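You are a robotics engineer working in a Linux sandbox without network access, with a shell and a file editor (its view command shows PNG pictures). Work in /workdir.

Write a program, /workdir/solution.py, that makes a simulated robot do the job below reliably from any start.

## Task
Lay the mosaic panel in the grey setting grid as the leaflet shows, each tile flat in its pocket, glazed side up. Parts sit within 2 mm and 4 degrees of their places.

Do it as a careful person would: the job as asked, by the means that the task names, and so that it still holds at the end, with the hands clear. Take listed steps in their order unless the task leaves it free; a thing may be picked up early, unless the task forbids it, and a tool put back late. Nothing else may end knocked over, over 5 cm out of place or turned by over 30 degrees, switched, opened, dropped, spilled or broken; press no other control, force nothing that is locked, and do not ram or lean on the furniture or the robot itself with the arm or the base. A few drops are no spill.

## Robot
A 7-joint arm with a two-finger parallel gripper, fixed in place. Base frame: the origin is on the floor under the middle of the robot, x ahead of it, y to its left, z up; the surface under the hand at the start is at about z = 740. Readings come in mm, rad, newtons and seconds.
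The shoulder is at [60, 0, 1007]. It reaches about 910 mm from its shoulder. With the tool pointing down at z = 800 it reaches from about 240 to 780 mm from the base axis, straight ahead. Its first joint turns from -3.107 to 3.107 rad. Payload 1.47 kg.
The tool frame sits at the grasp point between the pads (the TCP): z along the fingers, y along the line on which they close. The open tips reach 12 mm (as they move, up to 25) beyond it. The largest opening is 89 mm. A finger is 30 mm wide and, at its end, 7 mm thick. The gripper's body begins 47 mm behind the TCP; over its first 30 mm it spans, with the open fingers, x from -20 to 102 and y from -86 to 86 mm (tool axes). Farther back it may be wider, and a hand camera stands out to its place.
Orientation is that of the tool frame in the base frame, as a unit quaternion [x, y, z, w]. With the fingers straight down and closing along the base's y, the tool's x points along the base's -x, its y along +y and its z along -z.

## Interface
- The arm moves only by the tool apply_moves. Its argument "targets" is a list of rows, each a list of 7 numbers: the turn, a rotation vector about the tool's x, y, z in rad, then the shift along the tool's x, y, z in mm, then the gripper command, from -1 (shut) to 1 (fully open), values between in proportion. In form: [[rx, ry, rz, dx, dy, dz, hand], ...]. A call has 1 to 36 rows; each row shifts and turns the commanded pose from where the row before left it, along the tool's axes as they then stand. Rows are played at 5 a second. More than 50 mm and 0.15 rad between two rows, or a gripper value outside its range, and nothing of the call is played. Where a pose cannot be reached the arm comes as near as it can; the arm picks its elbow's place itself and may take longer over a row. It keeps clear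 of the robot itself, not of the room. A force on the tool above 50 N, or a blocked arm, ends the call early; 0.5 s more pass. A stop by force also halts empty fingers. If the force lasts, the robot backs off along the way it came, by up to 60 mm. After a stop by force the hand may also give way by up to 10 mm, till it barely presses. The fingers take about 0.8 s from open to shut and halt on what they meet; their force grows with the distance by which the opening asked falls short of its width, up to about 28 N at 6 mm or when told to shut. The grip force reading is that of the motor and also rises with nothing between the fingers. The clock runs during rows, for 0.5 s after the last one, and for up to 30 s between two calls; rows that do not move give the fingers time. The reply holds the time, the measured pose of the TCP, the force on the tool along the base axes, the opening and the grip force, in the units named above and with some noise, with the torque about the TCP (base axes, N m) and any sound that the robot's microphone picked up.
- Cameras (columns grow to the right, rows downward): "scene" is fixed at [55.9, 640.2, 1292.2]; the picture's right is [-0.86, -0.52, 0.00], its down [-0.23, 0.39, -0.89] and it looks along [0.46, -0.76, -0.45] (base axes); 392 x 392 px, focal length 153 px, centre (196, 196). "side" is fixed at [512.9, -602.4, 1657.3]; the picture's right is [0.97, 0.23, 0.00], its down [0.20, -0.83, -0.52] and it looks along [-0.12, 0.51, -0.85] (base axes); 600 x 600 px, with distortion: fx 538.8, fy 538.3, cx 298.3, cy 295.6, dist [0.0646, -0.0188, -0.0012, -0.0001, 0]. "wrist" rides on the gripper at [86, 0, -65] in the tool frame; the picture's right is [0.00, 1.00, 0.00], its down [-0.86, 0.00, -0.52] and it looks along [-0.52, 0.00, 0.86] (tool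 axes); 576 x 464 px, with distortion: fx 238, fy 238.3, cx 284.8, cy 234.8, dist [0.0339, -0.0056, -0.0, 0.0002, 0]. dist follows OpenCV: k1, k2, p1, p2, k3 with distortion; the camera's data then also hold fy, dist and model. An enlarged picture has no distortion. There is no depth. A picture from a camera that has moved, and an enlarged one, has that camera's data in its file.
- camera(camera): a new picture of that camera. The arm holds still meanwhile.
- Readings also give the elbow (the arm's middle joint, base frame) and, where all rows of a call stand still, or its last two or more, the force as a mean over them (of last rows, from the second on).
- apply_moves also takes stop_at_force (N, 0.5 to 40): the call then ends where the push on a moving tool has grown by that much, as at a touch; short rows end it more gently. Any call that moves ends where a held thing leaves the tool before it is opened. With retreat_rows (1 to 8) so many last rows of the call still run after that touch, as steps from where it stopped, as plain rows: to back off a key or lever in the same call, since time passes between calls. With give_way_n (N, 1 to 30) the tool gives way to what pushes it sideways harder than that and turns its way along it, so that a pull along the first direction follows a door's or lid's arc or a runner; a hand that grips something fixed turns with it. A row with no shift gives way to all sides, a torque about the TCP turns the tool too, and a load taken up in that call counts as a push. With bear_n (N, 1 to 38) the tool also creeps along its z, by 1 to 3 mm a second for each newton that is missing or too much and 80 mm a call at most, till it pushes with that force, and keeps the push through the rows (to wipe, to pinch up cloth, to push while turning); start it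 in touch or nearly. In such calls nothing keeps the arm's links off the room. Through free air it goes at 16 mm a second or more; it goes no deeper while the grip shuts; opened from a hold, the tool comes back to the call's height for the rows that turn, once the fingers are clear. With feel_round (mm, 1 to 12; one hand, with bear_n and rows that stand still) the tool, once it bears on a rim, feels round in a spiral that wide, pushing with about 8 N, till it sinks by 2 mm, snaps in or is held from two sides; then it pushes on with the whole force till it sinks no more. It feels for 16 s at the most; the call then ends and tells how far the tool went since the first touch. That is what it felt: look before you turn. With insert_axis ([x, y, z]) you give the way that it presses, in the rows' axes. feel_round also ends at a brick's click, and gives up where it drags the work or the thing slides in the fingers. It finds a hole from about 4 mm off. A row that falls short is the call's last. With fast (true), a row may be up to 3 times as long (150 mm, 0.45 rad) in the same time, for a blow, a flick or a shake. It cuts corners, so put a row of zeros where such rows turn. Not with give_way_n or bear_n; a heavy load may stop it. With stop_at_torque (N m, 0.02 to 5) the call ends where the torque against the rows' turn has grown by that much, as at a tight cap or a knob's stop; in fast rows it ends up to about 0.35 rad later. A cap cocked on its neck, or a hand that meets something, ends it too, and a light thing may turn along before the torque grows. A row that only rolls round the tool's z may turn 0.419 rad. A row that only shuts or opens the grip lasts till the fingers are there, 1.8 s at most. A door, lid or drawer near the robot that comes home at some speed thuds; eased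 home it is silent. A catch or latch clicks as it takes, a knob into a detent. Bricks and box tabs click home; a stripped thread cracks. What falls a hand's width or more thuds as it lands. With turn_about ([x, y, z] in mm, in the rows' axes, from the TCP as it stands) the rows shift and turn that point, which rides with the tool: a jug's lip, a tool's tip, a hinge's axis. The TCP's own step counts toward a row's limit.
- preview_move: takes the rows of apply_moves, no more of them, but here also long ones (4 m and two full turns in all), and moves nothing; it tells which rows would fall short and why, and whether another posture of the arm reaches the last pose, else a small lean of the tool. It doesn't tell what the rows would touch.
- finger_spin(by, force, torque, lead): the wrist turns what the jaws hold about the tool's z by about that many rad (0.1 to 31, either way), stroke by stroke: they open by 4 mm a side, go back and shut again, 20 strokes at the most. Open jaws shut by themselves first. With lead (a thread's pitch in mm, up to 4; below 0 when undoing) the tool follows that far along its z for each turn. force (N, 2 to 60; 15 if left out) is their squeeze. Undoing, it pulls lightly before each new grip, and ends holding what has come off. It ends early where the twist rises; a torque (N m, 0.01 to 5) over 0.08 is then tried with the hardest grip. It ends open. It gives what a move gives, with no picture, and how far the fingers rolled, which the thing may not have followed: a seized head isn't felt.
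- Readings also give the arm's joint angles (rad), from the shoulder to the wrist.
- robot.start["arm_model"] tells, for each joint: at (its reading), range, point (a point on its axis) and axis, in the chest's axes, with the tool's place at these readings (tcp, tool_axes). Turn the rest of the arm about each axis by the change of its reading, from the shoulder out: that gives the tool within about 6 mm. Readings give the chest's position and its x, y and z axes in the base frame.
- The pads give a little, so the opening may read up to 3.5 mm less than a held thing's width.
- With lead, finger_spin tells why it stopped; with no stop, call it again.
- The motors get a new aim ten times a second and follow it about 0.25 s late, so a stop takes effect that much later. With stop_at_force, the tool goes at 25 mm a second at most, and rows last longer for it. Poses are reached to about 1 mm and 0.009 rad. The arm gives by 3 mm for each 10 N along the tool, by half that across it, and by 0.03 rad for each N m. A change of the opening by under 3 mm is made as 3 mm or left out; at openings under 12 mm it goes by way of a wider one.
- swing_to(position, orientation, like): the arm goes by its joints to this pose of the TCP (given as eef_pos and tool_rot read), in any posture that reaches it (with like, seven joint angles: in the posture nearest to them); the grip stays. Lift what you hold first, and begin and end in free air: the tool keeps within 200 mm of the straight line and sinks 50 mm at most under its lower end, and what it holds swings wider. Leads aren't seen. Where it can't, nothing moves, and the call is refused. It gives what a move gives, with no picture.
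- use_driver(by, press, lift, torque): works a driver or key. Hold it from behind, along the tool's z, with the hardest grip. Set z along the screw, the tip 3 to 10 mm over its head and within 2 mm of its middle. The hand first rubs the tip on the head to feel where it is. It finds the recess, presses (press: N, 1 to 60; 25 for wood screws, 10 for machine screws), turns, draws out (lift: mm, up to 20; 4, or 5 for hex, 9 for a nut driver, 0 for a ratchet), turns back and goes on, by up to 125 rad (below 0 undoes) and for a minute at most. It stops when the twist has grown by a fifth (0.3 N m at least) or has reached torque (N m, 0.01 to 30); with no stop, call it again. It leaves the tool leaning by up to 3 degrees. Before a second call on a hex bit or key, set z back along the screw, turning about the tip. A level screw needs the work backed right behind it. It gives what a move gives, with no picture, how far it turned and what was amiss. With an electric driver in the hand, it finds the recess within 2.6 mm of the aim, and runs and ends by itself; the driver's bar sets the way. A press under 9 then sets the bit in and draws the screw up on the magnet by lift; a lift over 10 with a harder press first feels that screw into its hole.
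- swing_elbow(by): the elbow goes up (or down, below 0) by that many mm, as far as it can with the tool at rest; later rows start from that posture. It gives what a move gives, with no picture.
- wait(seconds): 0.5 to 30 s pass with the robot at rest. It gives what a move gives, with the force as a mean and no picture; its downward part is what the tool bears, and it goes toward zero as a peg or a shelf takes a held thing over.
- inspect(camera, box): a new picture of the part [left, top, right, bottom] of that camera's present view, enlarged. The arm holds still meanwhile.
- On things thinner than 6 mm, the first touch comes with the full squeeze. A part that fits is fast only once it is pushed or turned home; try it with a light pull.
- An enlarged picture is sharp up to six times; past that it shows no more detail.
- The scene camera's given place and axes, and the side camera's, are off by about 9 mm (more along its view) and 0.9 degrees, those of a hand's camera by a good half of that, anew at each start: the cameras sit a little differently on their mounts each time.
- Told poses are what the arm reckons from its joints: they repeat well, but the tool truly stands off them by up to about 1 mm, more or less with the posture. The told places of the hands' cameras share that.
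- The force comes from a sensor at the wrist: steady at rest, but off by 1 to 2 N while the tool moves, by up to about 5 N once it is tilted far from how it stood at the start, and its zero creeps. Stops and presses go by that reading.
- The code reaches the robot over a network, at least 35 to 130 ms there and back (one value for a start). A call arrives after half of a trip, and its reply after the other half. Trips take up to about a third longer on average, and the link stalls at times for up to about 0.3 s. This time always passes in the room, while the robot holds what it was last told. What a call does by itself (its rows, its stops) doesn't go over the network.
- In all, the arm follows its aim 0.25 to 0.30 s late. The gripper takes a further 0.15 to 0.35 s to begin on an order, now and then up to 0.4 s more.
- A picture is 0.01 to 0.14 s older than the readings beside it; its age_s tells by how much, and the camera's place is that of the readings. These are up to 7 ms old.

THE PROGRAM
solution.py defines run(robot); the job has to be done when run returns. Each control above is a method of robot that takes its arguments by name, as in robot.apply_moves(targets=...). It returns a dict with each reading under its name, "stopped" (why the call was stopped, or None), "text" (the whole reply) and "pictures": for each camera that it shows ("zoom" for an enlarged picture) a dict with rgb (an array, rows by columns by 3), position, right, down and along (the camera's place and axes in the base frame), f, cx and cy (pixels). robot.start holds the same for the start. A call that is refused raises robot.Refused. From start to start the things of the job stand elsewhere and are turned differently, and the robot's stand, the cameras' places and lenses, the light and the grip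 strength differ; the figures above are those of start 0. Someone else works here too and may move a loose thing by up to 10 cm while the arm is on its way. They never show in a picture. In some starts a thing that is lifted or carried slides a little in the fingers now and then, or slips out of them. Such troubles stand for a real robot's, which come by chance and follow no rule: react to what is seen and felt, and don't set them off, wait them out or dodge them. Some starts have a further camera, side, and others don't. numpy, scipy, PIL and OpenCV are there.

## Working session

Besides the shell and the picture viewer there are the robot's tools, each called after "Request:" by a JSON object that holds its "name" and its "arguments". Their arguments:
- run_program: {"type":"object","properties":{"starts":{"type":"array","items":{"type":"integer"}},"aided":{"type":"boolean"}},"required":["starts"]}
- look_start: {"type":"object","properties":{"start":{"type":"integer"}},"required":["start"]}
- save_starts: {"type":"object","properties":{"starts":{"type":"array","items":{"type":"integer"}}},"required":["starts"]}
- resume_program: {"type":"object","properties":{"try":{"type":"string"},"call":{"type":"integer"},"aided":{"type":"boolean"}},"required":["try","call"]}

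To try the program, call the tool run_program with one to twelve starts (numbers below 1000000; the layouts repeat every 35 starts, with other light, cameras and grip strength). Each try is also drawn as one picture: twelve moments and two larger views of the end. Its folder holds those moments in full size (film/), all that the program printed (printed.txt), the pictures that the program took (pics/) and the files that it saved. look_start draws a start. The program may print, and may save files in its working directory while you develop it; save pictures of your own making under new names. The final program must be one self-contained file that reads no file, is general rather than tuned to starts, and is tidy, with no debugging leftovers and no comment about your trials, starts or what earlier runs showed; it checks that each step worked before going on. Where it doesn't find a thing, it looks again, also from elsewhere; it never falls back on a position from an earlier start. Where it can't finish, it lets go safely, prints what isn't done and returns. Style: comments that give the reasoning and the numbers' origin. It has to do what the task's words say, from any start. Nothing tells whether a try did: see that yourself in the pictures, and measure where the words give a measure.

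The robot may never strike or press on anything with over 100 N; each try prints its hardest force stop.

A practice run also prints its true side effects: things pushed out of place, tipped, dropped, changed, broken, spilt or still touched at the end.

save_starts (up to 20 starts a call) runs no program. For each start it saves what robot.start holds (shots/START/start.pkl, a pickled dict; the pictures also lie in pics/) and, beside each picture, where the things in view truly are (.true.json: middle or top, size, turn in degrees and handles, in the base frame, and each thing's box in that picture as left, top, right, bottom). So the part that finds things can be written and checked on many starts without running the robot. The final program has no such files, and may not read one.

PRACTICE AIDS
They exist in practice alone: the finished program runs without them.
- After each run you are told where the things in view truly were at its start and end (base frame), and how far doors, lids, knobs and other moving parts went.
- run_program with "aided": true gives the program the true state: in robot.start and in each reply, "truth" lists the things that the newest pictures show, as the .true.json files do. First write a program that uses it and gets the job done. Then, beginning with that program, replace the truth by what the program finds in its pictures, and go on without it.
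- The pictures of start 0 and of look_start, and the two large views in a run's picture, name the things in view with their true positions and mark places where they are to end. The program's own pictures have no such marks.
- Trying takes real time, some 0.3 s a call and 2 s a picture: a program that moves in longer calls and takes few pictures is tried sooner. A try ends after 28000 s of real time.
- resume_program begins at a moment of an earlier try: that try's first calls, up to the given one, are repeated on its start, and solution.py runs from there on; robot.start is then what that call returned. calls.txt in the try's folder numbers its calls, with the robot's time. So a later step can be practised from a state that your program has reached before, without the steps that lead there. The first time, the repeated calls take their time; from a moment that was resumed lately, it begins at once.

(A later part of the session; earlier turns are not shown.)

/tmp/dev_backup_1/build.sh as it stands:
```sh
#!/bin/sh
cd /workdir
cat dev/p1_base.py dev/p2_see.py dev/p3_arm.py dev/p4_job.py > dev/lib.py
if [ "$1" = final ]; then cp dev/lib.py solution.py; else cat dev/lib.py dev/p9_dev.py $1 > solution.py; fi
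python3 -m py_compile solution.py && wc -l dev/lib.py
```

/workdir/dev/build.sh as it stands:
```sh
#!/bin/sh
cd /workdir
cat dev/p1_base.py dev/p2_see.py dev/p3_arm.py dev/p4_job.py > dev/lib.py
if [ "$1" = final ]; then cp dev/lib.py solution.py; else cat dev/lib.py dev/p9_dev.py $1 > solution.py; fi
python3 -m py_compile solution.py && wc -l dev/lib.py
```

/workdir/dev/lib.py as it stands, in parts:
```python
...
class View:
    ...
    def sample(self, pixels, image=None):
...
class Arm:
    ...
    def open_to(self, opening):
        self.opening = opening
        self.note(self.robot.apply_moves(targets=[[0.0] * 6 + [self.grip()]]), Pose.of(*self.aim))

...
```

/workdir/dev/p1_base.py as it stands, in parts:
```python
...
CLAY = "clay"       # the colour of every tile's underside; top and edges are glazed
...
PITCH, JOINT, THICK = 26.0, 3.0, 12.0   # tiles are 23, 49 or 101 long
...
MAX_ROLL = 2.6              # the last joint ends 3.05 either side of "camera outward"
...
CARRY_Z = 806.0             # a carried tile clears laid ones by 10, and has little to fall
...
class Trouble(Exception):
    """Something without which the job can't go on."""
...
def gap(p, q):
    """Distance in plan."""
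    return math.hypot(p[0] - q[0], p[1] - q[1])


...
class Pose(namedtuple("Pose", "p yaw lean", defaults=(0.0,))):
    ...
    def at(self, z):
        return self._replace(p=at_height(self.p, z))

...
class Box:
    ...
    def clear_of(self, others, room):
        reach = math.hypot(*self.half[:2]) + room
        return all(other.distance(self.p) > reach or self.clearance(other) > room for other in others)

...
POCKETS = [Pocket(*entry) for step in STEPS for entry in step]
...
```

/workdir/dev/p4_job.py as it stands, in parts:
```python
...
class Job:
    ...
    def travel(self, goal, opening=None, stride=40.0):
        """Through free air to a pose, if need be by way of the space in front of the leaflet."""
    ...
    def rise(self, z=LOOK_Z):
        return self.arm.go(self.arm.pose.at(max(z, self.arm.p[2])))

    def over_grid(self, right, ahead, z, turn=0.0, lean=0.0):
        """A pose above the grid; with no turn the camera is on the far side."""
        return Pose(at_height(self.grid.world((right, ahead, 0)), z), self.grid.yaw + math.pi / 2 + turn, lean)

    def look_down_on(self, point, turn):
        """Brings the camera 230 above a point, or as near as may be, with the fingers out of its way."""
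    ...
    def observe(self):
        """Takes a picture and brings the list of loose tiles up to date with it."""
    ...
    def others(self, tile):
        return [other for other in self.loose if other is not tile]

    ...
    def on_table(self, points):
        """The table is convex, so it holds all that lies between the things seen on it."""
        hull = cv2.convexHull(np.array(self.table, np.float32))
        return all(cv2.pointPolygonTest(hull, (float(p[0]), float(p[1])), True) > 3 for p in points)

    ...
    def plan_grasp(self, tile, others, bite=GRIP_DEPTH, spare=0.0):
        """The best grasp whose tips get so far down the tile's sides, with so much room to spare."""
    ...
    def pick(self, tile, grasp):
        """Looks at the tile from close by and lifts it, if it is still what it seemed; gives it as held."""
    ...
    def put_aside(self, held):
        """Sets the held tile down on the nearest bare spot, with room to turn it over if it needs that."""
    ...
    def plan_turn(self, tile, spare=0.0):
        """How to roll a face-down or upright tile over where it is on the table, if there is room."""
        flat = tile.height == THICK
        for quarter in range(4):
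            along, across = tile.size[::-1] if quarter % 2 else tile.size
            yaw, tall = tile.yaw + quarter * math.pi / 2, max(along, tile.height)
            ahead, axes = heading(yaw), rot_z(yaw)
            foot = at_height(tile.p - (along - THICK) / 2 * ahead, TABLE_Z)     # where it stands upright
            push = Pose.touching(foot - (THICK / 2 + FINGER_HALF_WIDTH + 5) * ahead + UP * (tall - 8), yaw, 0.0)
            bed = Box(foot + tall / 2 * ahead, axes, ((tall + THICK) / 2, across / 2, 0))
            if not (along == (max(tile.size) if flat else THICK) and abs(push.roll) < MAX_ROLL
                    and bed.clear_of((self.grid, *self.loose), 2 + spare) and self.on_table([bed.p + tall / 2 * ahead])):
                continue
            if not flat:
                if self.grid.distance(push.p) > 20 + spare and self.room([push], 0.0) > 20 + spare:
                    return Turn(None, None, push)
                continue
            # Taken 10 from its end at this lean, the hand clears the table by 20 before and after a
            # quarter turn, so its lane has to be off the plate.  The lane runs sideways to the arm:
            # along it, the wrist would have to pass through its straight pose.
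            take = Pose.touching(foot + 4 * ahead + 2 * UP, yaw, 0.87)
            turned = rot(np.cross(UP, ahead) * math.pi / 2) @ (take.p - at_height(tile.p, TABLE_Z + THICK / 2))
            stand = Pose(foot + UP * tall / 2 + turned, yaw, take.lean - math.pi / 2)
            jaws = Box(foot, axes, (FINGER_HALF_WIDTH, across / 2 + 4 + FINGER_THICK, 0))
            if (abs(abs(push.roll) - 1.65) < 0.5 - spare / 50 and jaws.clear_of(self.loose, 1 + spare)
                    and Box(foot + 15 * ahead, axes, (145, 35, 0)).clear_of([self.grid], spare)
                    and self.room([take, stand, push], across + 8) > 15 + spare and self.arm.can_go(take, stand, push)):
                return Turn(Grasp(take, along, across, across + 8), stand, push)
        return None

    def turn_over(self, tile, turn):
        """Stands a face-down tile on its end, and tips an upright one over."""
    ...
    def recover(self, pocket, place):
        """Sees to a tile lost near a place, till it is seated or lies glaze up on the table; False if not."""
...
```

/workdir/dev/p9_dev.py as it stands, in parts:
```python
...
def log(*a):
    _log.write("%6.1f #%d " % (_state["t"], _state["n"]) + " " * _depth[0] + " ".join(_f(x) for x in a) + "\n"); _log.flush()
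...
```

```bash
cd /workdir; python3 - <<'EOF'
p='dev/p4_job.py'; s=open(p).read()
a='self.on_table([bed.p + tall / 2 * ahead])'
assert a in s
s=s.replace('''            if not (along == (max(tile.size) if flat else THICK) and abs(push.roll) < MAX_ROLL
                    and bed.clear_of((self.grid, *self.loose), 2 + spare) and self.on_table([bed.p + tall / 2 * ahead])):
''','''            if not (along == (max(tile.size) if flat else THICK) and self.on_table([foot, foot + tall * ahead])
                    and abs(push.roll) < MAX_ROLL and bed.clear_of((self.grid, *self.loose), 2 + spare)):
''')
open(p,'w').write(s)
EOF
cat > dev/x_flip.py <<'EOF'

import random
def _upset(self, pocket, mode):
    """Puts a loose tile of the pocket's kind face down (or on end) on purpose."""
    arm = self.arm
    tiles = [t for t in self.loose if t.kind == pocket.kind and self.plan_grasp(t, self.others(t))]
    if not tiles: return None
    tile = min(tiles, key=lambda t: gap(t.p, self.grid.p))
    held = self.pick(tile, self.plan_grasp(tile, self.others(tile)))
    if held is None: return None
    held.colour = CLAY
    self.put_aside(held)
    place = arm.p
    self.look_down_on(place, 1.5); self.observe()
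    tile = min(self.loose, key=lambda t: gap(t.p, place)); self.loose = self.others(tile)
    turn = self.plan_turn(tile)
    log("UPSET", tile, mode)
    if turn is None: return None
    if mode == "end":
        turn = turn._replace(push=turn.push.at(turn.push.p[2] + 40))
    self.turn_over(tile, turn)
    if mode == "grid":
        self.rise(); self.look_down_on(place, 1.5); self.observe()
        tile = min(self.loose, key=lambda t: gap(t.p, place)); log("FLIPPED", tile)
        grasp = self.plan_grasp(tile, self.others(tile))
        held = grasp and self.pick(tile, grasp)
        if held:
            self.travel(self.over_grid(random.uniform(-140, 140), random.uniform(-90, 90), CARRY_Z - 10, random.uniform(-1.5, 1.5)))
            arm.open_to(held.size[1] + 8); place = arm.p
    return place
def _steps(self):
    todo = [(random.choice([POCKETS[5], POCKETS[6], POCKETS[1], POCKETS[3]]), m) for m in ("flip", "grid", "end", "grid")] + [(POCKETS[random.choice([4, 8, 9])], random.choice(["flip", "grid", "end"])), (POCKETS[0], random.choice(["flip", "grid", "end"]))]
    for pocket, mode in random.sample(todo, 4):
        place = _upset(self, pocket, mode)
        print(pocket.kind, mode, "not upset" if place is None else self.recover(pocket, place))
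    raise Trouble("experiment over")
Job.lay_steps = _steps
_print = print
def print(*a):
    if not str(a[0]).startswith("Not laid"): _print(*a)
EOF
dev/build.sh dev/x_flip.py
```

```text
1586 dev/lib.py
```

Request:
{"name": "run_program", "arguments": {"starts": [49,44,61,36]}}

```text
start 49: the program ran to its end; ended at 452 s after 330 calls; force stops 0; side effects: none; picture: runs/019_start49/film.png
truly, at the start (base frame, mm): green border strip middle [392.0, -486.0, 746.0], turned 74.0 degrees; white half tile middle [754.0, -397.0, 746.0], turned -111.0 degrees; green border strip middle [466.0, 91.0, 746.0], turned -147.0 degrees; yellow half tile middle [344.0, -192.0, 746.0], turned 172.0 degrees; white square tile middle [679.0, 365.0, 746.0], turned -28.0 degrees; grey half tile middle [530.0, -573.0, 746.0], turned 110.0 degrees; blue half tile middle [321.0, 18.0, 746.0], turned 42.0 degrees; grey half tile middle [479.0, -379.0, 746.0], turned -169.0 degrees; blue square tile middle [480.0, -285.0, 746.0], turned 9.0 degrees; yellow square tile middle [522.0, -452.0, 746.0], turned 168.0 degrees; yellow square tile middle [408.0, 282.0, 746.0], turned 15.0 degrees; blue square tile middle [613.0, 114.0, 746.0], turned -145.0 degrees; grey half tile middle [333.0, 80.0, 746.0], turned -22.0 degrees; blue half tile middle [625.0, -45.0, 746.0], turned 100.0 degrees; grey half tile middle [414.0, 169.0, 746.0], turned -15.0 degrees; white square tile middle [317.0, -452.0, 746.0], turned -139.0 degrees
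truly, at the end (base frame, mm): green border strip middle [392.0, -486.0, 746.0], turned 74.0 degrees; white half tile middle [754.0, -397.0, 746.0], turned -111.0 degrees; green border strip middle [490.0, 179.0, 746.0], turned -46.0 degrees; yellow half tile middle [309.0, -104.0, 746.0], turned -104.0 degrees; white square tile middle [679.0, 365.0, 746.0], turned -28.0 degrees; grey half tile middle [530.0, -573.0, 746.0], turned 110.0 degrees; blue half tile middle [321.0, 18.0, 746.0], turned 42.0 degrees; grey half tile middle [479.0, -379.0, 746.0], turned -169.0 degrees; blue square tile middle [363.0, -361.0, 746.0], turned 26.0 degrees; yellow square tile middle [522.0, -452.0, 746.0], turned 168.0 degrees; yellow square tile middle [408.0, 282.0, 746.0], turned 15.0 degrees; blue square tile middle [613.0, 114.0, 746.0], turned -145.0 degrees; grey half tile middle [333.0, 80.0, 746.0], turned -22.0 degrees; blue half tile middle [625.0, -45.0, 746.0], turned 100.0 degrees; grey half tile middle [414.0, 169.0, 746.0], turned -15.0 degrees; white square tile middle [317.0, -452.0, 746.0], turned -139.0 degrees
('blue', (49.0, 49.0)) end True
('yellow', (49.0, 23.0)) grid True
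('green', (101.0, 23.0)) flip True
('yellow', (49.0, 23.0)) flip True
Stopped: experiment over

start 44: the program ran to its end; ended at 317 s after 233 calls; force stops 0; side effects: none; picture: runs/019_start44/film.png
truly, at the start (base frame, mm): green border strip middle [647.0, 333.0, 746.0], turned -23.0 degrees; white half tile middle [632.0, 121.0, 746.0], turned 156.0 degrees; green border strip middle [355.0, 664.0, 746.0], turned -30.0 degrees; yellow half tile middle [582.0, 427.0, 746.0], turned -16.0 degrees; white square tile middle [136.0, 556.0, 746.0], turned 21.0 degrees; grey half tile middle [552.0, 235.0, 746.0], turned -130.0 degrees; blue half tile middle [300.0, 604.0, 746.0], turned 137.0 degrees; grey half tile middle [325.0, 270.0, 746.0], turned -57.0 degrees; blue square tile middle [751.0, 45.0, 746.0], turned -113.0 degrees; yellow square tile middle [563.0, 35.0, 746.0], turned 65.0 degrees; yellow square tile middle [28.0, 685.0, 746.0], turned 109.0 degrees; blue square tile middle [461.0, 529.0, 746.0], turned -153.0 degrees; grey half tile middle [240.0, 487.0, 746.0], turned 54.0 degrees; blue half tile middle [233.0, 363.0, 746.0], turned 96.0 degrees; grey half tile middle [72.0, 482.0, 746.0], turned -124.0 degrees; white square tile middle [438.0, 160.0, 746.0], turned 139.0 degrees
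truly, at the end (base frame, mm): green border strip middle [647.0, 333.0, 746.0], turned -23.0 degrees; white half tile middle [632.0, 121.0, 746.0], turned 156.0 degrees; green border strip middle [355.0, 664.0, 746.0], turned -30.0 degrees; yellow half tile middle [533.0, 487.0, 746.0], turned -16.0 degrees; white square tile middle [136.0, 556.0, 746.0], turned 21.0 degrees; grey half tile middle [552.0, 235.0, 746.0], turned -130.0 degrees; blue half tile middle [300.0, 604.0, 746.0], turned 137.0 degrees; grey half tile middle [325.0, 270.0, 746.0], turned -57.0 degrees; blue square tile middle [751.0, 45.0, 746.0], turned -113.0 degrees; yellow square tile middle [563.0, 35.0, 746.0], turned 65.0 degrees; yellow square tile middle [28.0, 685.0, 746.0], turned 109.0 degrees; blue square tile middle [461.0, 530.0, 746.0], turned -153.0 degrees; grey half tile middle [240.0, 487.0, 746.0], turned 54.0 degrees; blue half tile middle [230.0, 358.0, 746.0], turned 139.0 degrees; grey half tile middle [72.0, 482.0, 746.0], turned -124.0 degrees; white square tile middle [229.0, 581.0, 746.0], turned -171.0 degrees
('yellow', (49.0, 23.0)) flip not upset
('yellow', (49.0, 23.0)) grid not upset
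('white', (49.0, 49.0)) grid True
('blue', (49.0, 23.0)) end True
Stopped: experiment over

start 61: the program ran to its end; ended at 568 s after 510 calls; force stops 0; side effects: none; picture: runs/019_start61/film.png
truly, at the start (base frame, mm): green border strip middle [646.0, 290.0, 746.0], turned -127.0 degrees; white half tile middle [622.0, 120.0, 746.0], turned -22.0 degrees; green border strip middle [353.0, 563.0, 746.0], turned 84.0 degrees; yellow half tile middle [460.0, 145.0, 746.0], turned 67.0 degrees; white square tile middle [174.0, 589.0, 746.0], turned 49.0 degrees; grey half tile middle [558.0, 215.0, 746.0], turned -44.0 degrees; blue half tile middle [114.0, 477.0, 746.0], turned 106.0 degrees; grey half tile middle [650.0, 194.0, 746.0], turned 136.0 degrees; blue square tile middle [573.0, 30.0, 746.0], turned 18.0 degrees; yellow square tile middle [839.0, 236.0, 746.0], turned 165.0 degrees; yellow square tile middle [581.0, 400.0, 746.0], turned -99.0 degrees; blue square tile middle [94.0, 674.0, 746.0], turned 68.0 degrees; grey half tile middle [340.0, 256.0, 746.0], turned 121.0 degrees; blue half tile middle [253.0, 333.0, 746.0], turned 95.0 degrees; grey half tile middle [187.0, 394.0, 746.0], turned -14.0 degrees; white square tile middle [413.0, 198.0, 746.0], turned 145.0 degrees
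truly, at the end (base frame, mm): green border strip middle [646.0, 290.0, 746.0], turned -127.0 degrees; white half tile middle [622.0, 120.0, 746.0], turned -22.0 degrees; green border strip middle [394.0, 575.0, 746.0], turned 156.0 degrees; yellow half tile middle [460.0, 145.0, 746.0], turned 67.0 degrees; white square tile middle [174.0, 589.0, 746.0], turned 49.0 degrees; grey half tile middle [558.0, 215.0, 746.0], turned -44.0 degrees; blue half tile middle [114.0, 477.0, 746.0], turned 106.0 degrees; grey half tile middle [650.0, 194.0, 746.0], turned 136.0 degrees; blue square tile middle [563.0, 55.0, 746.0], turned 76.0 degrees; yellow square tile middle [839.0, 236.0, 746.0], turned 165.0 degrees; yellow square tile middle [581.0, 400.0, 746.0], turned -99.0 degrees; blue square tile middle [94.0, 674.0, 746.0], turned 68.0 degrees; grey half tile middle [343.0, 264.0, 746.0], turned -44.0 degrees; blue half tile middle [253.0, 333.0, 746.0], turned 95.0 degrees; grey half tile middle [187.0, 394.0, 746.0], turned -14.0 degrees; white square tile middle [413.0, 198.0, 746.0], turned 145.0 degrees
('grey', (49.0, 23.0)) grid True
('blue', (49.0, 49.0)) end True
('grey', (49.0, 23.0)) grid True
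('green', (101.0, 23.0)) flip True
Stopped: experiment over

start 36: the program ran to its end; ended at 449 s after 318 calls; force stops 0; side effects: none; picture: runs/019_start36/film.png
truly, at the start (base frame, mm): green border strip middle [854.0, 153.0, 746.0], turned -17.0 degrees; white half tile middle [383.0, 180.0, 746.0], turned -44.0 degrees; green border strip middle [377.0, 523.0, 746.0], turned 157.0 degrees; yellow half tile middle [638.0, 13.0, 746.0], turned -30.0 degrees; white square tile middle [216.0, 446.0, 746.0], turned -116.0 degrees; grey half tile middle [745.0, -97.0, 746.0], turned 63.0 degrees; blue half tile middle [291.0, 360.0, 746.0], turned 79.0 degrees; grey half tile middle [764.0, 76.0, 746.0], turned -123.0 degrees; blue square tile middle [853.0, 20.0, 746.0], turned 136.0 degrees; yellow square tile middle [625.0, -74.0, 746.0], turned -27.0 degrees; yellow square tile middle [511.0, 404.0, 746.0], turned -30.0 degrees; blue square tile middle [423.0, 605.0, 746.0], turned -61.0 degrees; grey half tile middle [196.0, 316.0, 746.0], turned -100.0 degrees; blue half tile middle [291.0, 219.0, 746.0], turned -65.0 degrees; grey half tile middle [276.0, 516.0, 746.0], turned -157.0 degrees; white square tile middle [546.0, -10.0, 746.0], turned -157.0 degrees
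truly, at the end (base frame, mm): green border strip middle [854.0, 153.0, 746.0], turned -17.0 degrees; white half tile middle [580.0, 364.0, 746.0], turned 129.0 degrees; green border strip middle [377.0, 523.0, 746.0], turned 157.0 degrees; yellow half tile middle [638.0, 13.0, 746.0], turned -30.0 degrees; white square tile middle [216.0, 446.0, 746.0], turned -116.0 degrees; grey half tile middle [745.0, -97.0, 746.0], turned 63.0 degrees; blue half tile middle [291.0, 360.0, 746.0], turned 79.0 degrees; grey half tile middle [764.0, 76.0, 746.0], turned -123.0 degrees; blue square tile middle [853.0, 20.0, 746.0], turned 136.0 degrees; yellow square tile middle [625.0, -74.0, 746.0], turned -27.0 degrees; yellow square tile middle [511.0, 404.0, 746.0], turned -30.0 degrees; blue square tile middle [423.0, 605.0, 746.0], turned -61.0 degrees; grey half tile middle [411.0, 129.0, 746.0], turned -47.0 degrees; blue half tile middle [291.0, 219.0, 746.0], turned -65.0 degrees; grey half tile middle [276.0, 516.0, 746.0], turned -157.0 degrees; white square tile middle [546.0, -10.0, 746.0], turned -157.0 degrees
('blue', (49.0, 49.0)) end not upset
('green', (101.0, 23.0)) end True
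('white', (49.0, 23.0)) grid True
('grey', (49.0, 23.0)) grid True
Stopped: experiment over
```

```bash
cd /workdir; ls; ls dev; cat dev/build.sh; wc -l dev/p*.py
```

```text
__pycache__
dev
pics
runs
shots
solution.py
start0
a.png
b.png
base.py
brief.sh
build.sh
cam.py
col.py
core.py
lay.py
lib.py
m2.py
m3.py
mock.py
mont.py
ov.py
p1_base.py
p2_see.py
p3_arm.py
p4_job.py
p9_dev.py
replay.py
ribs.py
s0.png
s18.png
s27.png
s9.png
show.py
stat1.py
stat2.py
t1.py
t10.py
t11.py
t12.py
t13.py
t14.py
t2.py
t3.py
t4.py
t5.py
t6.py
t7.py
t8.py
t9.py
w0.png
w18.png
w27.png
w9.png
x_both.py
x_drop.py
x_exp.py
x_flip.py
x_probe.py
x_survey.py
x_veer.py
#!/bin/sh
cd /workdir
cat dev/p1_base.py dev/p2_see.py dev/p3_arm.py dev/p4_job.py > dev/lib.py
if [ "$1" = final ]; then cp dev/lib.py solution.py; else cat dev/lib.py dev/p9_dev.py $1 > solution.py; fi
python3 -m py_compile solution.py && wc -l dev/lib.py
  332 dev/p1_base.py
  504 dev/p2_see.py
  128 dev/p3_arm.py
  622 dev/p4_job.py
  113 dev/p9_dev.py
 1699 total
```

```bash
cd /workdir; cat dev/p1_base.py
```

```text
"""Lay the mosaic panel in its setting grid, in the leaflet's order.

Only the wrist camera is used.  Its mount is calibrated on the grid's ribs, the
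table is surveyed from above, and each tile is then looked at before the grasp,
in the hand over its pocket, and once more after it has been let go.

The joints between laid tiles are 3 mm and a finger is 7 mm thick, so a tile is
pinched by its top 4 mm only and let go with the fingertips just over its
neighbours; the tapered ribs guide it down the rest of the way.  Tiles that are
out of reach or too near the plate are first slid clear under a fingertip.

Lengths are in mm, angles in rad, forces in N, all in the robot's base frame.
"""
import itertools
import math
from collections import Counter, namedtuple

import cv2
import numpy as np
from scipy.ndimage import gaussian_filter1d, maximum_filter, maximum_filter1d
from scipy.optimize import least_squares
from scipy.spatial.transform import Rotation

# ------------------------------------------------------------------ the work

# The leaflet's steps 2 to 6 (step 1 is the empty grid), as (colour, column, row,
# columns, rows) in its view from above: row 0 is the farthest from the robot.
STEPS = (
    (("green", 0, 0, 4, 1), ("white", 4, 0, 2, 1), ("green", 6, 0, 4, 1)),
    (("yellow", 0, 1, 1, 2), ("white", 1, 1, 2, 2), ("grey", 3, 1, 2, 1),
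     ("blue", 5, 1, 2, 1), ("grey", 7, 1, 1, 2), ("blue", 8, 1, 2, 2)),
    (("yellow", 3, 2, 2, 2), ("yellow", 5, 2, 2, 2)),
    (("blue", 0, 3, 2, 2), ("grey", 2, 3, 1, 2), ("blue", 3, 4, 2, 1),
     ("grey", 5, 4, 2, 1), ("white", 7, 3, 2, 2), ("yellow", 9, 3, 1, 2)),
    (("green", 0, 5, 4, 1), ("white", 4, 5, 2, 1), ("green", 6, 5, 4, 1)),
)
COLUMNS, ROWS = 10, 6
CLAY = "clay"       # the colour of every tile's underside; top and edges are glazed

# Sizes of the parts, measured by touch and in close pictures.
TABLE_Z = 740.0
PITCH, JOINT, THICK = 26.0, 3.0, 12.0   # tiles are 23, 49 or 101 long
EDGE_RADIUS = 1.4                       # rounding of a tile's edges
PLATE_HALF = (143.0, 91.0, 6.0)         # the plate is as thick as a tile
RIB_HEIGHT = 4.5                        # ribs taper from 2 mm to 0.5 mm at the top
BOARD_WIDTH, BOARD_HEIGHT, BOARD_SLOPE = 434.0, 310.0, math.radians(60)   # the leaflet
TOP_Z = TABLE_Z + THICK                 # top of a loose tile, and floor of a pocket

# ------------------------------------------------------------------ the robot

SHOULDER = np.array([60.0, 0.0, 1007.0])
# From the arm model: shoulder to wrist is 649 when stretched (some is kept in hand),
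# and the wrist lies 247 behind the TCP and 76 off the tool's axis.
ARM_LENGTH, WRIST_BACK, WRIST_ASIDE = 642.0, 247.0, 76.0
UPRIGHT_REACH = 700.0       # 649 + 76 from the shoulder's axis, less room to correct
NEAREST_REACH = 190.0       # the tool points down from 240 off the base's axis
MAX_ROLL = 2.6              # the last joint ends 3.05 either side of "camera outward"
FULL_OPENING = 88.8
FINGER_HALF_WIDTH, FINGER_THICK = 15.0, 8.5     # 7 at the very end, thicker above
# How far the tips stand beyond the TCP at each opening, found by touching the table.
TIP_OPENINGS = (0.0, 24.0, 36.0, 49.0, 58.0, 70.0, 89.0)
TIP_LENGTHS = (24.4, 25.4, 24.7, 23.1, 21.4, 18.5, 12.3)

GRIP_DEPTH = 9.0            # just under the rib height: let go at the mouth of the pocket
LOOK_Z = 830.0              # TCP height of the empty hand: a tile shows clear of the fingers
CARRY_Z = 806.0             # a carried tile clears laid ones by 10, and has little to fall
TOUCH_FORCE = 3.0           # above the 1 to 2 N error of the moving sensor
BUMP_FORCE = 6.0            # ends a descent that should meet nothing

UP = np.array([0.0, 0.0, 1.0])
HAND_DOWN = np.diag([1.0, -1.0, -1.0])  # the tool's axes, fingers down and camera ahead


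class Trouble(Exception):
    """Something without which the job can't go on."""


# ------------------------------------------------------------------ geometry

def wrap(angle, period=2 * math.pi):
    return (angle + period / 2) % period - period / 2


def rot_z(angle):
    c, s = math.cos(angle), math.sin(angle)
    return np.array([[c, -s, 0.0], [s, c, 0.0], [0.0, 0.0, 1.0]])


def rot(vector):
    return Rotation.from_rotvec(vector).as_matrix()


def heading(angle):
    return np.array([math.cos(angle), math.sin(angle), 0.0])


def at_height(p, z):
    return np.array([p[0], p[1], z])


def gap(p, q):
    """Distance in plan."""
    return math.hypot(p[0] - q[0], p[1] - q[1])


def azimuth(p):
    return math.atan2(p[1] - SHOULDER[1], p[0] - SHOULDER[0])


def tip_length(opening):
    return float(np.interp(opening, TIP_OPENINGS, TIP_LENGTHS))


class Pose(namedtuple("Pose", "p yaw lean", defaults=(0.0,))):
    """A tool pose: yaw is the bearing of the camera's side, lean tips the fingers that way."""

    @classmethod
    def of(cls, p, axes):
        return cls(p, math.atan2(axes[0, 1], -axes[1, 1]), math.atan2(axes[2, 0], -axes[2, 2]))

    @property
    def axes(self):
        return rot_z(self.yaw) @ rot([0.0, -self.lean, 0.0]) @ HAND_DOWN

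    @property
    def roll(self):
        """Yaw counted from straight outward, which is what the last joint has to supply."""
        return wrap(self.yaw - azimuth(self.p))

    def at(self, z):
        return self._replace(p=at_height(self.p, z))

    def drawn_in(self):
        """Upright, and at a distance from the robot where it can turn and lean any way."""
        reach = np.clip(gap(self.p, SHOULDER), 280.0, 580.0)
        return Pose(at_height(SHOULDER + reach * heading(azimuth(self.p)), self.p[2]), self.yaw)

    def through(self, way, stride):
        """Poses along straight lines through the way's, never turning through the last joint's stop."""
        poses, last = [], self
        for goal in way:
            turn = azimuth(goal.p) + goal.roll - azimuth(last.p) - last.roll
            count = max(1, math.ceil(np.linalg.norm(goal.p - last.p) / stride),
                        math.ceil(math.hypot(turn, goal.lean - last.lean) / 0.13))    # rows turn 0.15 at most
            poses += [Pose(last.p + share * (goal.p - last.p), last.yaw + share * turn,
                           last.lean + share * (goal.lean - last.lean))
                      for share in np.arange(1, count + 1) / count]
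            last = goal
        return poses

    def fingertip(self, opening=0.0):
        """The middle of the fingers' lowest edge."""
        edge = -FINGER_HALF_WIDTH * np.sign(self.lean)
        return self.p + self.axes @ (edge, 0.0, tip_length(opening))

    @classmethod
    def touching(cls, point, yaw, lean):
        """The pose that has the shut fingers' lowest edge on a point."""
        return cls(point - cls(np.zeros(3), yaw, lean).fingertip(), yaw, lean)

    def within_arm_length(self):
        z = self.axes[:, 2]
        d = self.p - WRIST_BACK * z - SHOULDER
        return math.hypot(d @ z, np.linalg.norm(d - z * (d @ z)) - WRIST_ASIDE) < ARM_LENGTH


class Box:
    """A block with its middle p, axes R and half sizes."""

    def __init__(self, p, R, half):
        self.p, self.R, self.half = np.array(p, float), R, np.array(half, float)

    @property
    def yaw(self):
        return math.atan2(self.R[1, 0], self.R[0, 0])

    @property
    def tilt(self):
        return math.acos(min(1.0, abs(self.R[2, 2])))

    @property
    def top(self):
        return self.p[2] + self.half[2]

    def world(self, local):
        return np.asarray(local) @ self.R.T + self.p

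    def local(self, world):
        return (np.asarray(world) - self.p) @ self.R

    def corners(self):
        return self.world(np.array(list(itertools.product((-1, 1), repeat=3))) * self.half)

    def outline(self):
        """Points round the footprint, under 8 mm apart so that no tile fits between."""
        a, b = self.half[:2]
        xs, ys = np.linspace(-a, a, int(a / 4) + 2), np.linspace(-b, b, int(b / 4) + 2)
        return self.world([(x, s * b, 0) for x in xs for s in (-1, 1)]
                          + [(s * a, y, 0) for y in ys for s in (-1, 1)])

    def distance(self, points):
        """Signed distance in plan from the footprint."""
        d = np.abs(((points - self.p) @ rot_z(self.yaw))[..., :2]) - self.half[:2]
        return np.linalg.norm(np.maximum(d, 0), axis=-1) + np.minimum(d.max(-1), 0)

    def clearance(self, other):
        """Room between two footprints; below 0 where they overlap."""
        return min(self.distance(other.outline()).min(), other.distance(self.corners()).min(),
                   other.distance(self.p))

    def clear_of(self, others, room):
        reach = math.hypot(*self.half[:2]) + room
        return all(other.distance(self.p) > reach or self.clearance(other) > room for other in others)

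    def hides(self, eye, points):
        """Which points lie behind or in this block, seen from the eye."""
        origin, ray = self.local(eye), (points - eye) @ self.R + 1e-9
        a, b = (-self.half - origin) / ray, (self.half - origin) / ray
        enter, leave = np.minimum(a, b).max(-1), np.maximum(a, b).min(-1)
        return (enter < leave) & (enter < 1) & (leave > 0)


class Tile(Box):
    """A tile as it lies: the colour and size of its top, with the length along its own x."""

    def __init__(self, colour, size, p, R, height=THICK):
        super().__init__(p, R, (size[0] / 2, size[1] / 2, height / 2))
        self.height = height        # more than THICK if it stands on an edge
        self.colour, self.size = colour, tuple(size)
        self.shade = math.inf       # darkest it has looked: glare only ever brightens
        self.seen_in = None         # the newest view that showed it
        self.setbacks = 0

    @property
    def kind(self):
        return self.colour, self.size

    @property
    def glaze_up(self):
        return self.colour != CLAY and self.height == THICK

    @property
    def spare(self):
        """Extra room that its grasp needs: after failures, a different grasp or place is wanted."""
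        return min(4.0 * max(self.setbacks - 1, 0), 12.0)

    @property
    def symmetry(self):
        return math.pi / 2 if self.size[0] == self.size[1] else math.pi

    def placed(self, p, R=None):
        return Tile(self.colour, self.size, p, self.R if R is None else R, self.height)


class Pocket:
    def __init__(self, colour, column, row, columns, rows):
        self.colour, self.cells = colour, (column, row, columns, rows)
        self.size = (max(columns, rows) * PITCH - JOINT, min(columns, rows) * PITCH - JOINT)
        self.kind = (colour, self.size)
        self.middle = np.array([(column + columns / 2 - COLUMNS / 2) * PITCH,
                                (ROWS / 2 - row - rows / 2) * PITCH, THICK / 2])
        self.turn = math.pi / 2 if rows > columns else 0.0

    def __str__(self):
        return "the %s %.0f x %.0f tile at column %d, row %d" % (
            self.colour, *self.size, self.cells[0] + 1, self.cells[1] + 1)

    def tile(self, grid):
        """The tile as it should end up."""
        return Tile(self.colour, self.size, grid.world(self.middle), rot_z(grid.yaw + self.turn))


POCKETS = [Pocket(*entry) for step in STEPS for entry in step]
SIZES = {p.colour: {q.size for q in POCKETS if q.colour == p.colour} for p in POCKETS}
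SIZES[CLAY] = {pocket.size for pocket in POCKETS}


def grid_at(x, y, z, yaw):
    """The plate, with its origin on the pockets' floor, x to the right and y away."""
    return Box((x, y, z), rot_z(yaw), PLATE_HALF)


def rib_pieces():
    """Middles (at the top) and normals of the ribs, cut into lengths of one pitch."""
    pieces = set()
    for pocket in POCKETS:
        column, row, columns, rows = pocket.cells
        pieces |= {(column + i + 0.5, r, 0, 1) for i in range(columns) for r in (row, row + rows)}
        pieces |= {(c, row + j + 0.5, 1, 0) for j in range(rows) for c in (column, column + columns)}
    a = np.array(sorted(pieces))
    middles = np.c_[(a[:, 0] - COLUMNS / 2) * PITCH, (ROWS / 2 - a[:, 1]) * PITCH,
                    np.full(len(a), RIB_HEIGHT)]
    return middles, np.c_[a[:, 2:], np.zeros(len(a))]


RIB_MIDDLES, RIB_NORMALS = rib_pieces()


class Board:
    """The leaflet: a board that rises away from its lower edge, with a prop behind it."""

    def __init__(self, foot, yaw):
        self.foot, self.R = at_height(foot, TABLE_Z), rot_z(yaw)

    def corners(self):
        back, top = BOARD_HEIGHT * math.cos(BOARD_SLOPE), BOARD_HEIGHT * math.sin(BOARD_SLOPE)
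        local = [(s * BOARD_WIDTH / 2, y, z) for s in (-1, 1) for y, z in ((0, 0), (back, top), (back, 0))]
        return np.array(local) @ self.R.T + self.foot

    def distance(self, points):
        """Distance from the board and all that lies behind it."""
        q = (points - self.foot) @ self.R
        d = np.stack([np.abs(q[..., 0]) - BOARD_WIDTH / 2,
                      q[..., 2] * math.cos(BOARD_SLOPE) - q[..., 1] * math.sin(BOARD_SLOPE),
                      q[..., 2] - BOARD_HEIGHT * math.sin(BOARD_SLOPE)], -1)
        return np.hypot(np.maximum(d[..., 0], 0), np.maximum(d[..., 1:].max(-1), 0)) \
            + np.minimum(d.max(-1), 0)

    def hand_clearance(self, pose, opening):
        """Room round the hand, taken as balls (x, y, z, radius in the tool's frame)."""
        y = opening / 2
        balls = np.array([(0, s * (y + dy), z, r) for s in (-1, 1)
                          for dy, z, r in ((3, 15, 17), (10, -15, 22), (15, -55, 27))]
                         + [(0, 0, -z, 55) for z in (90, 140, 190, 240, 290)]
                         + [(-48, 0, -95, 32), (86, 0, -66, 26)], float)
        return (self.distance(balls[:, :3] @ pose.axes.T + pose.p) - balls[:, 3]).min()

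    def in_front(self, pose):
        """The pose drawn back to where the hand (110 in radius) can turn freely."""
        depth = (pose.p - self.foot) @ self.R[:, 1] + 125.0
        return pose._replace(p=pose.p - max(depth, 0.0) * self.R[:, 1])
```

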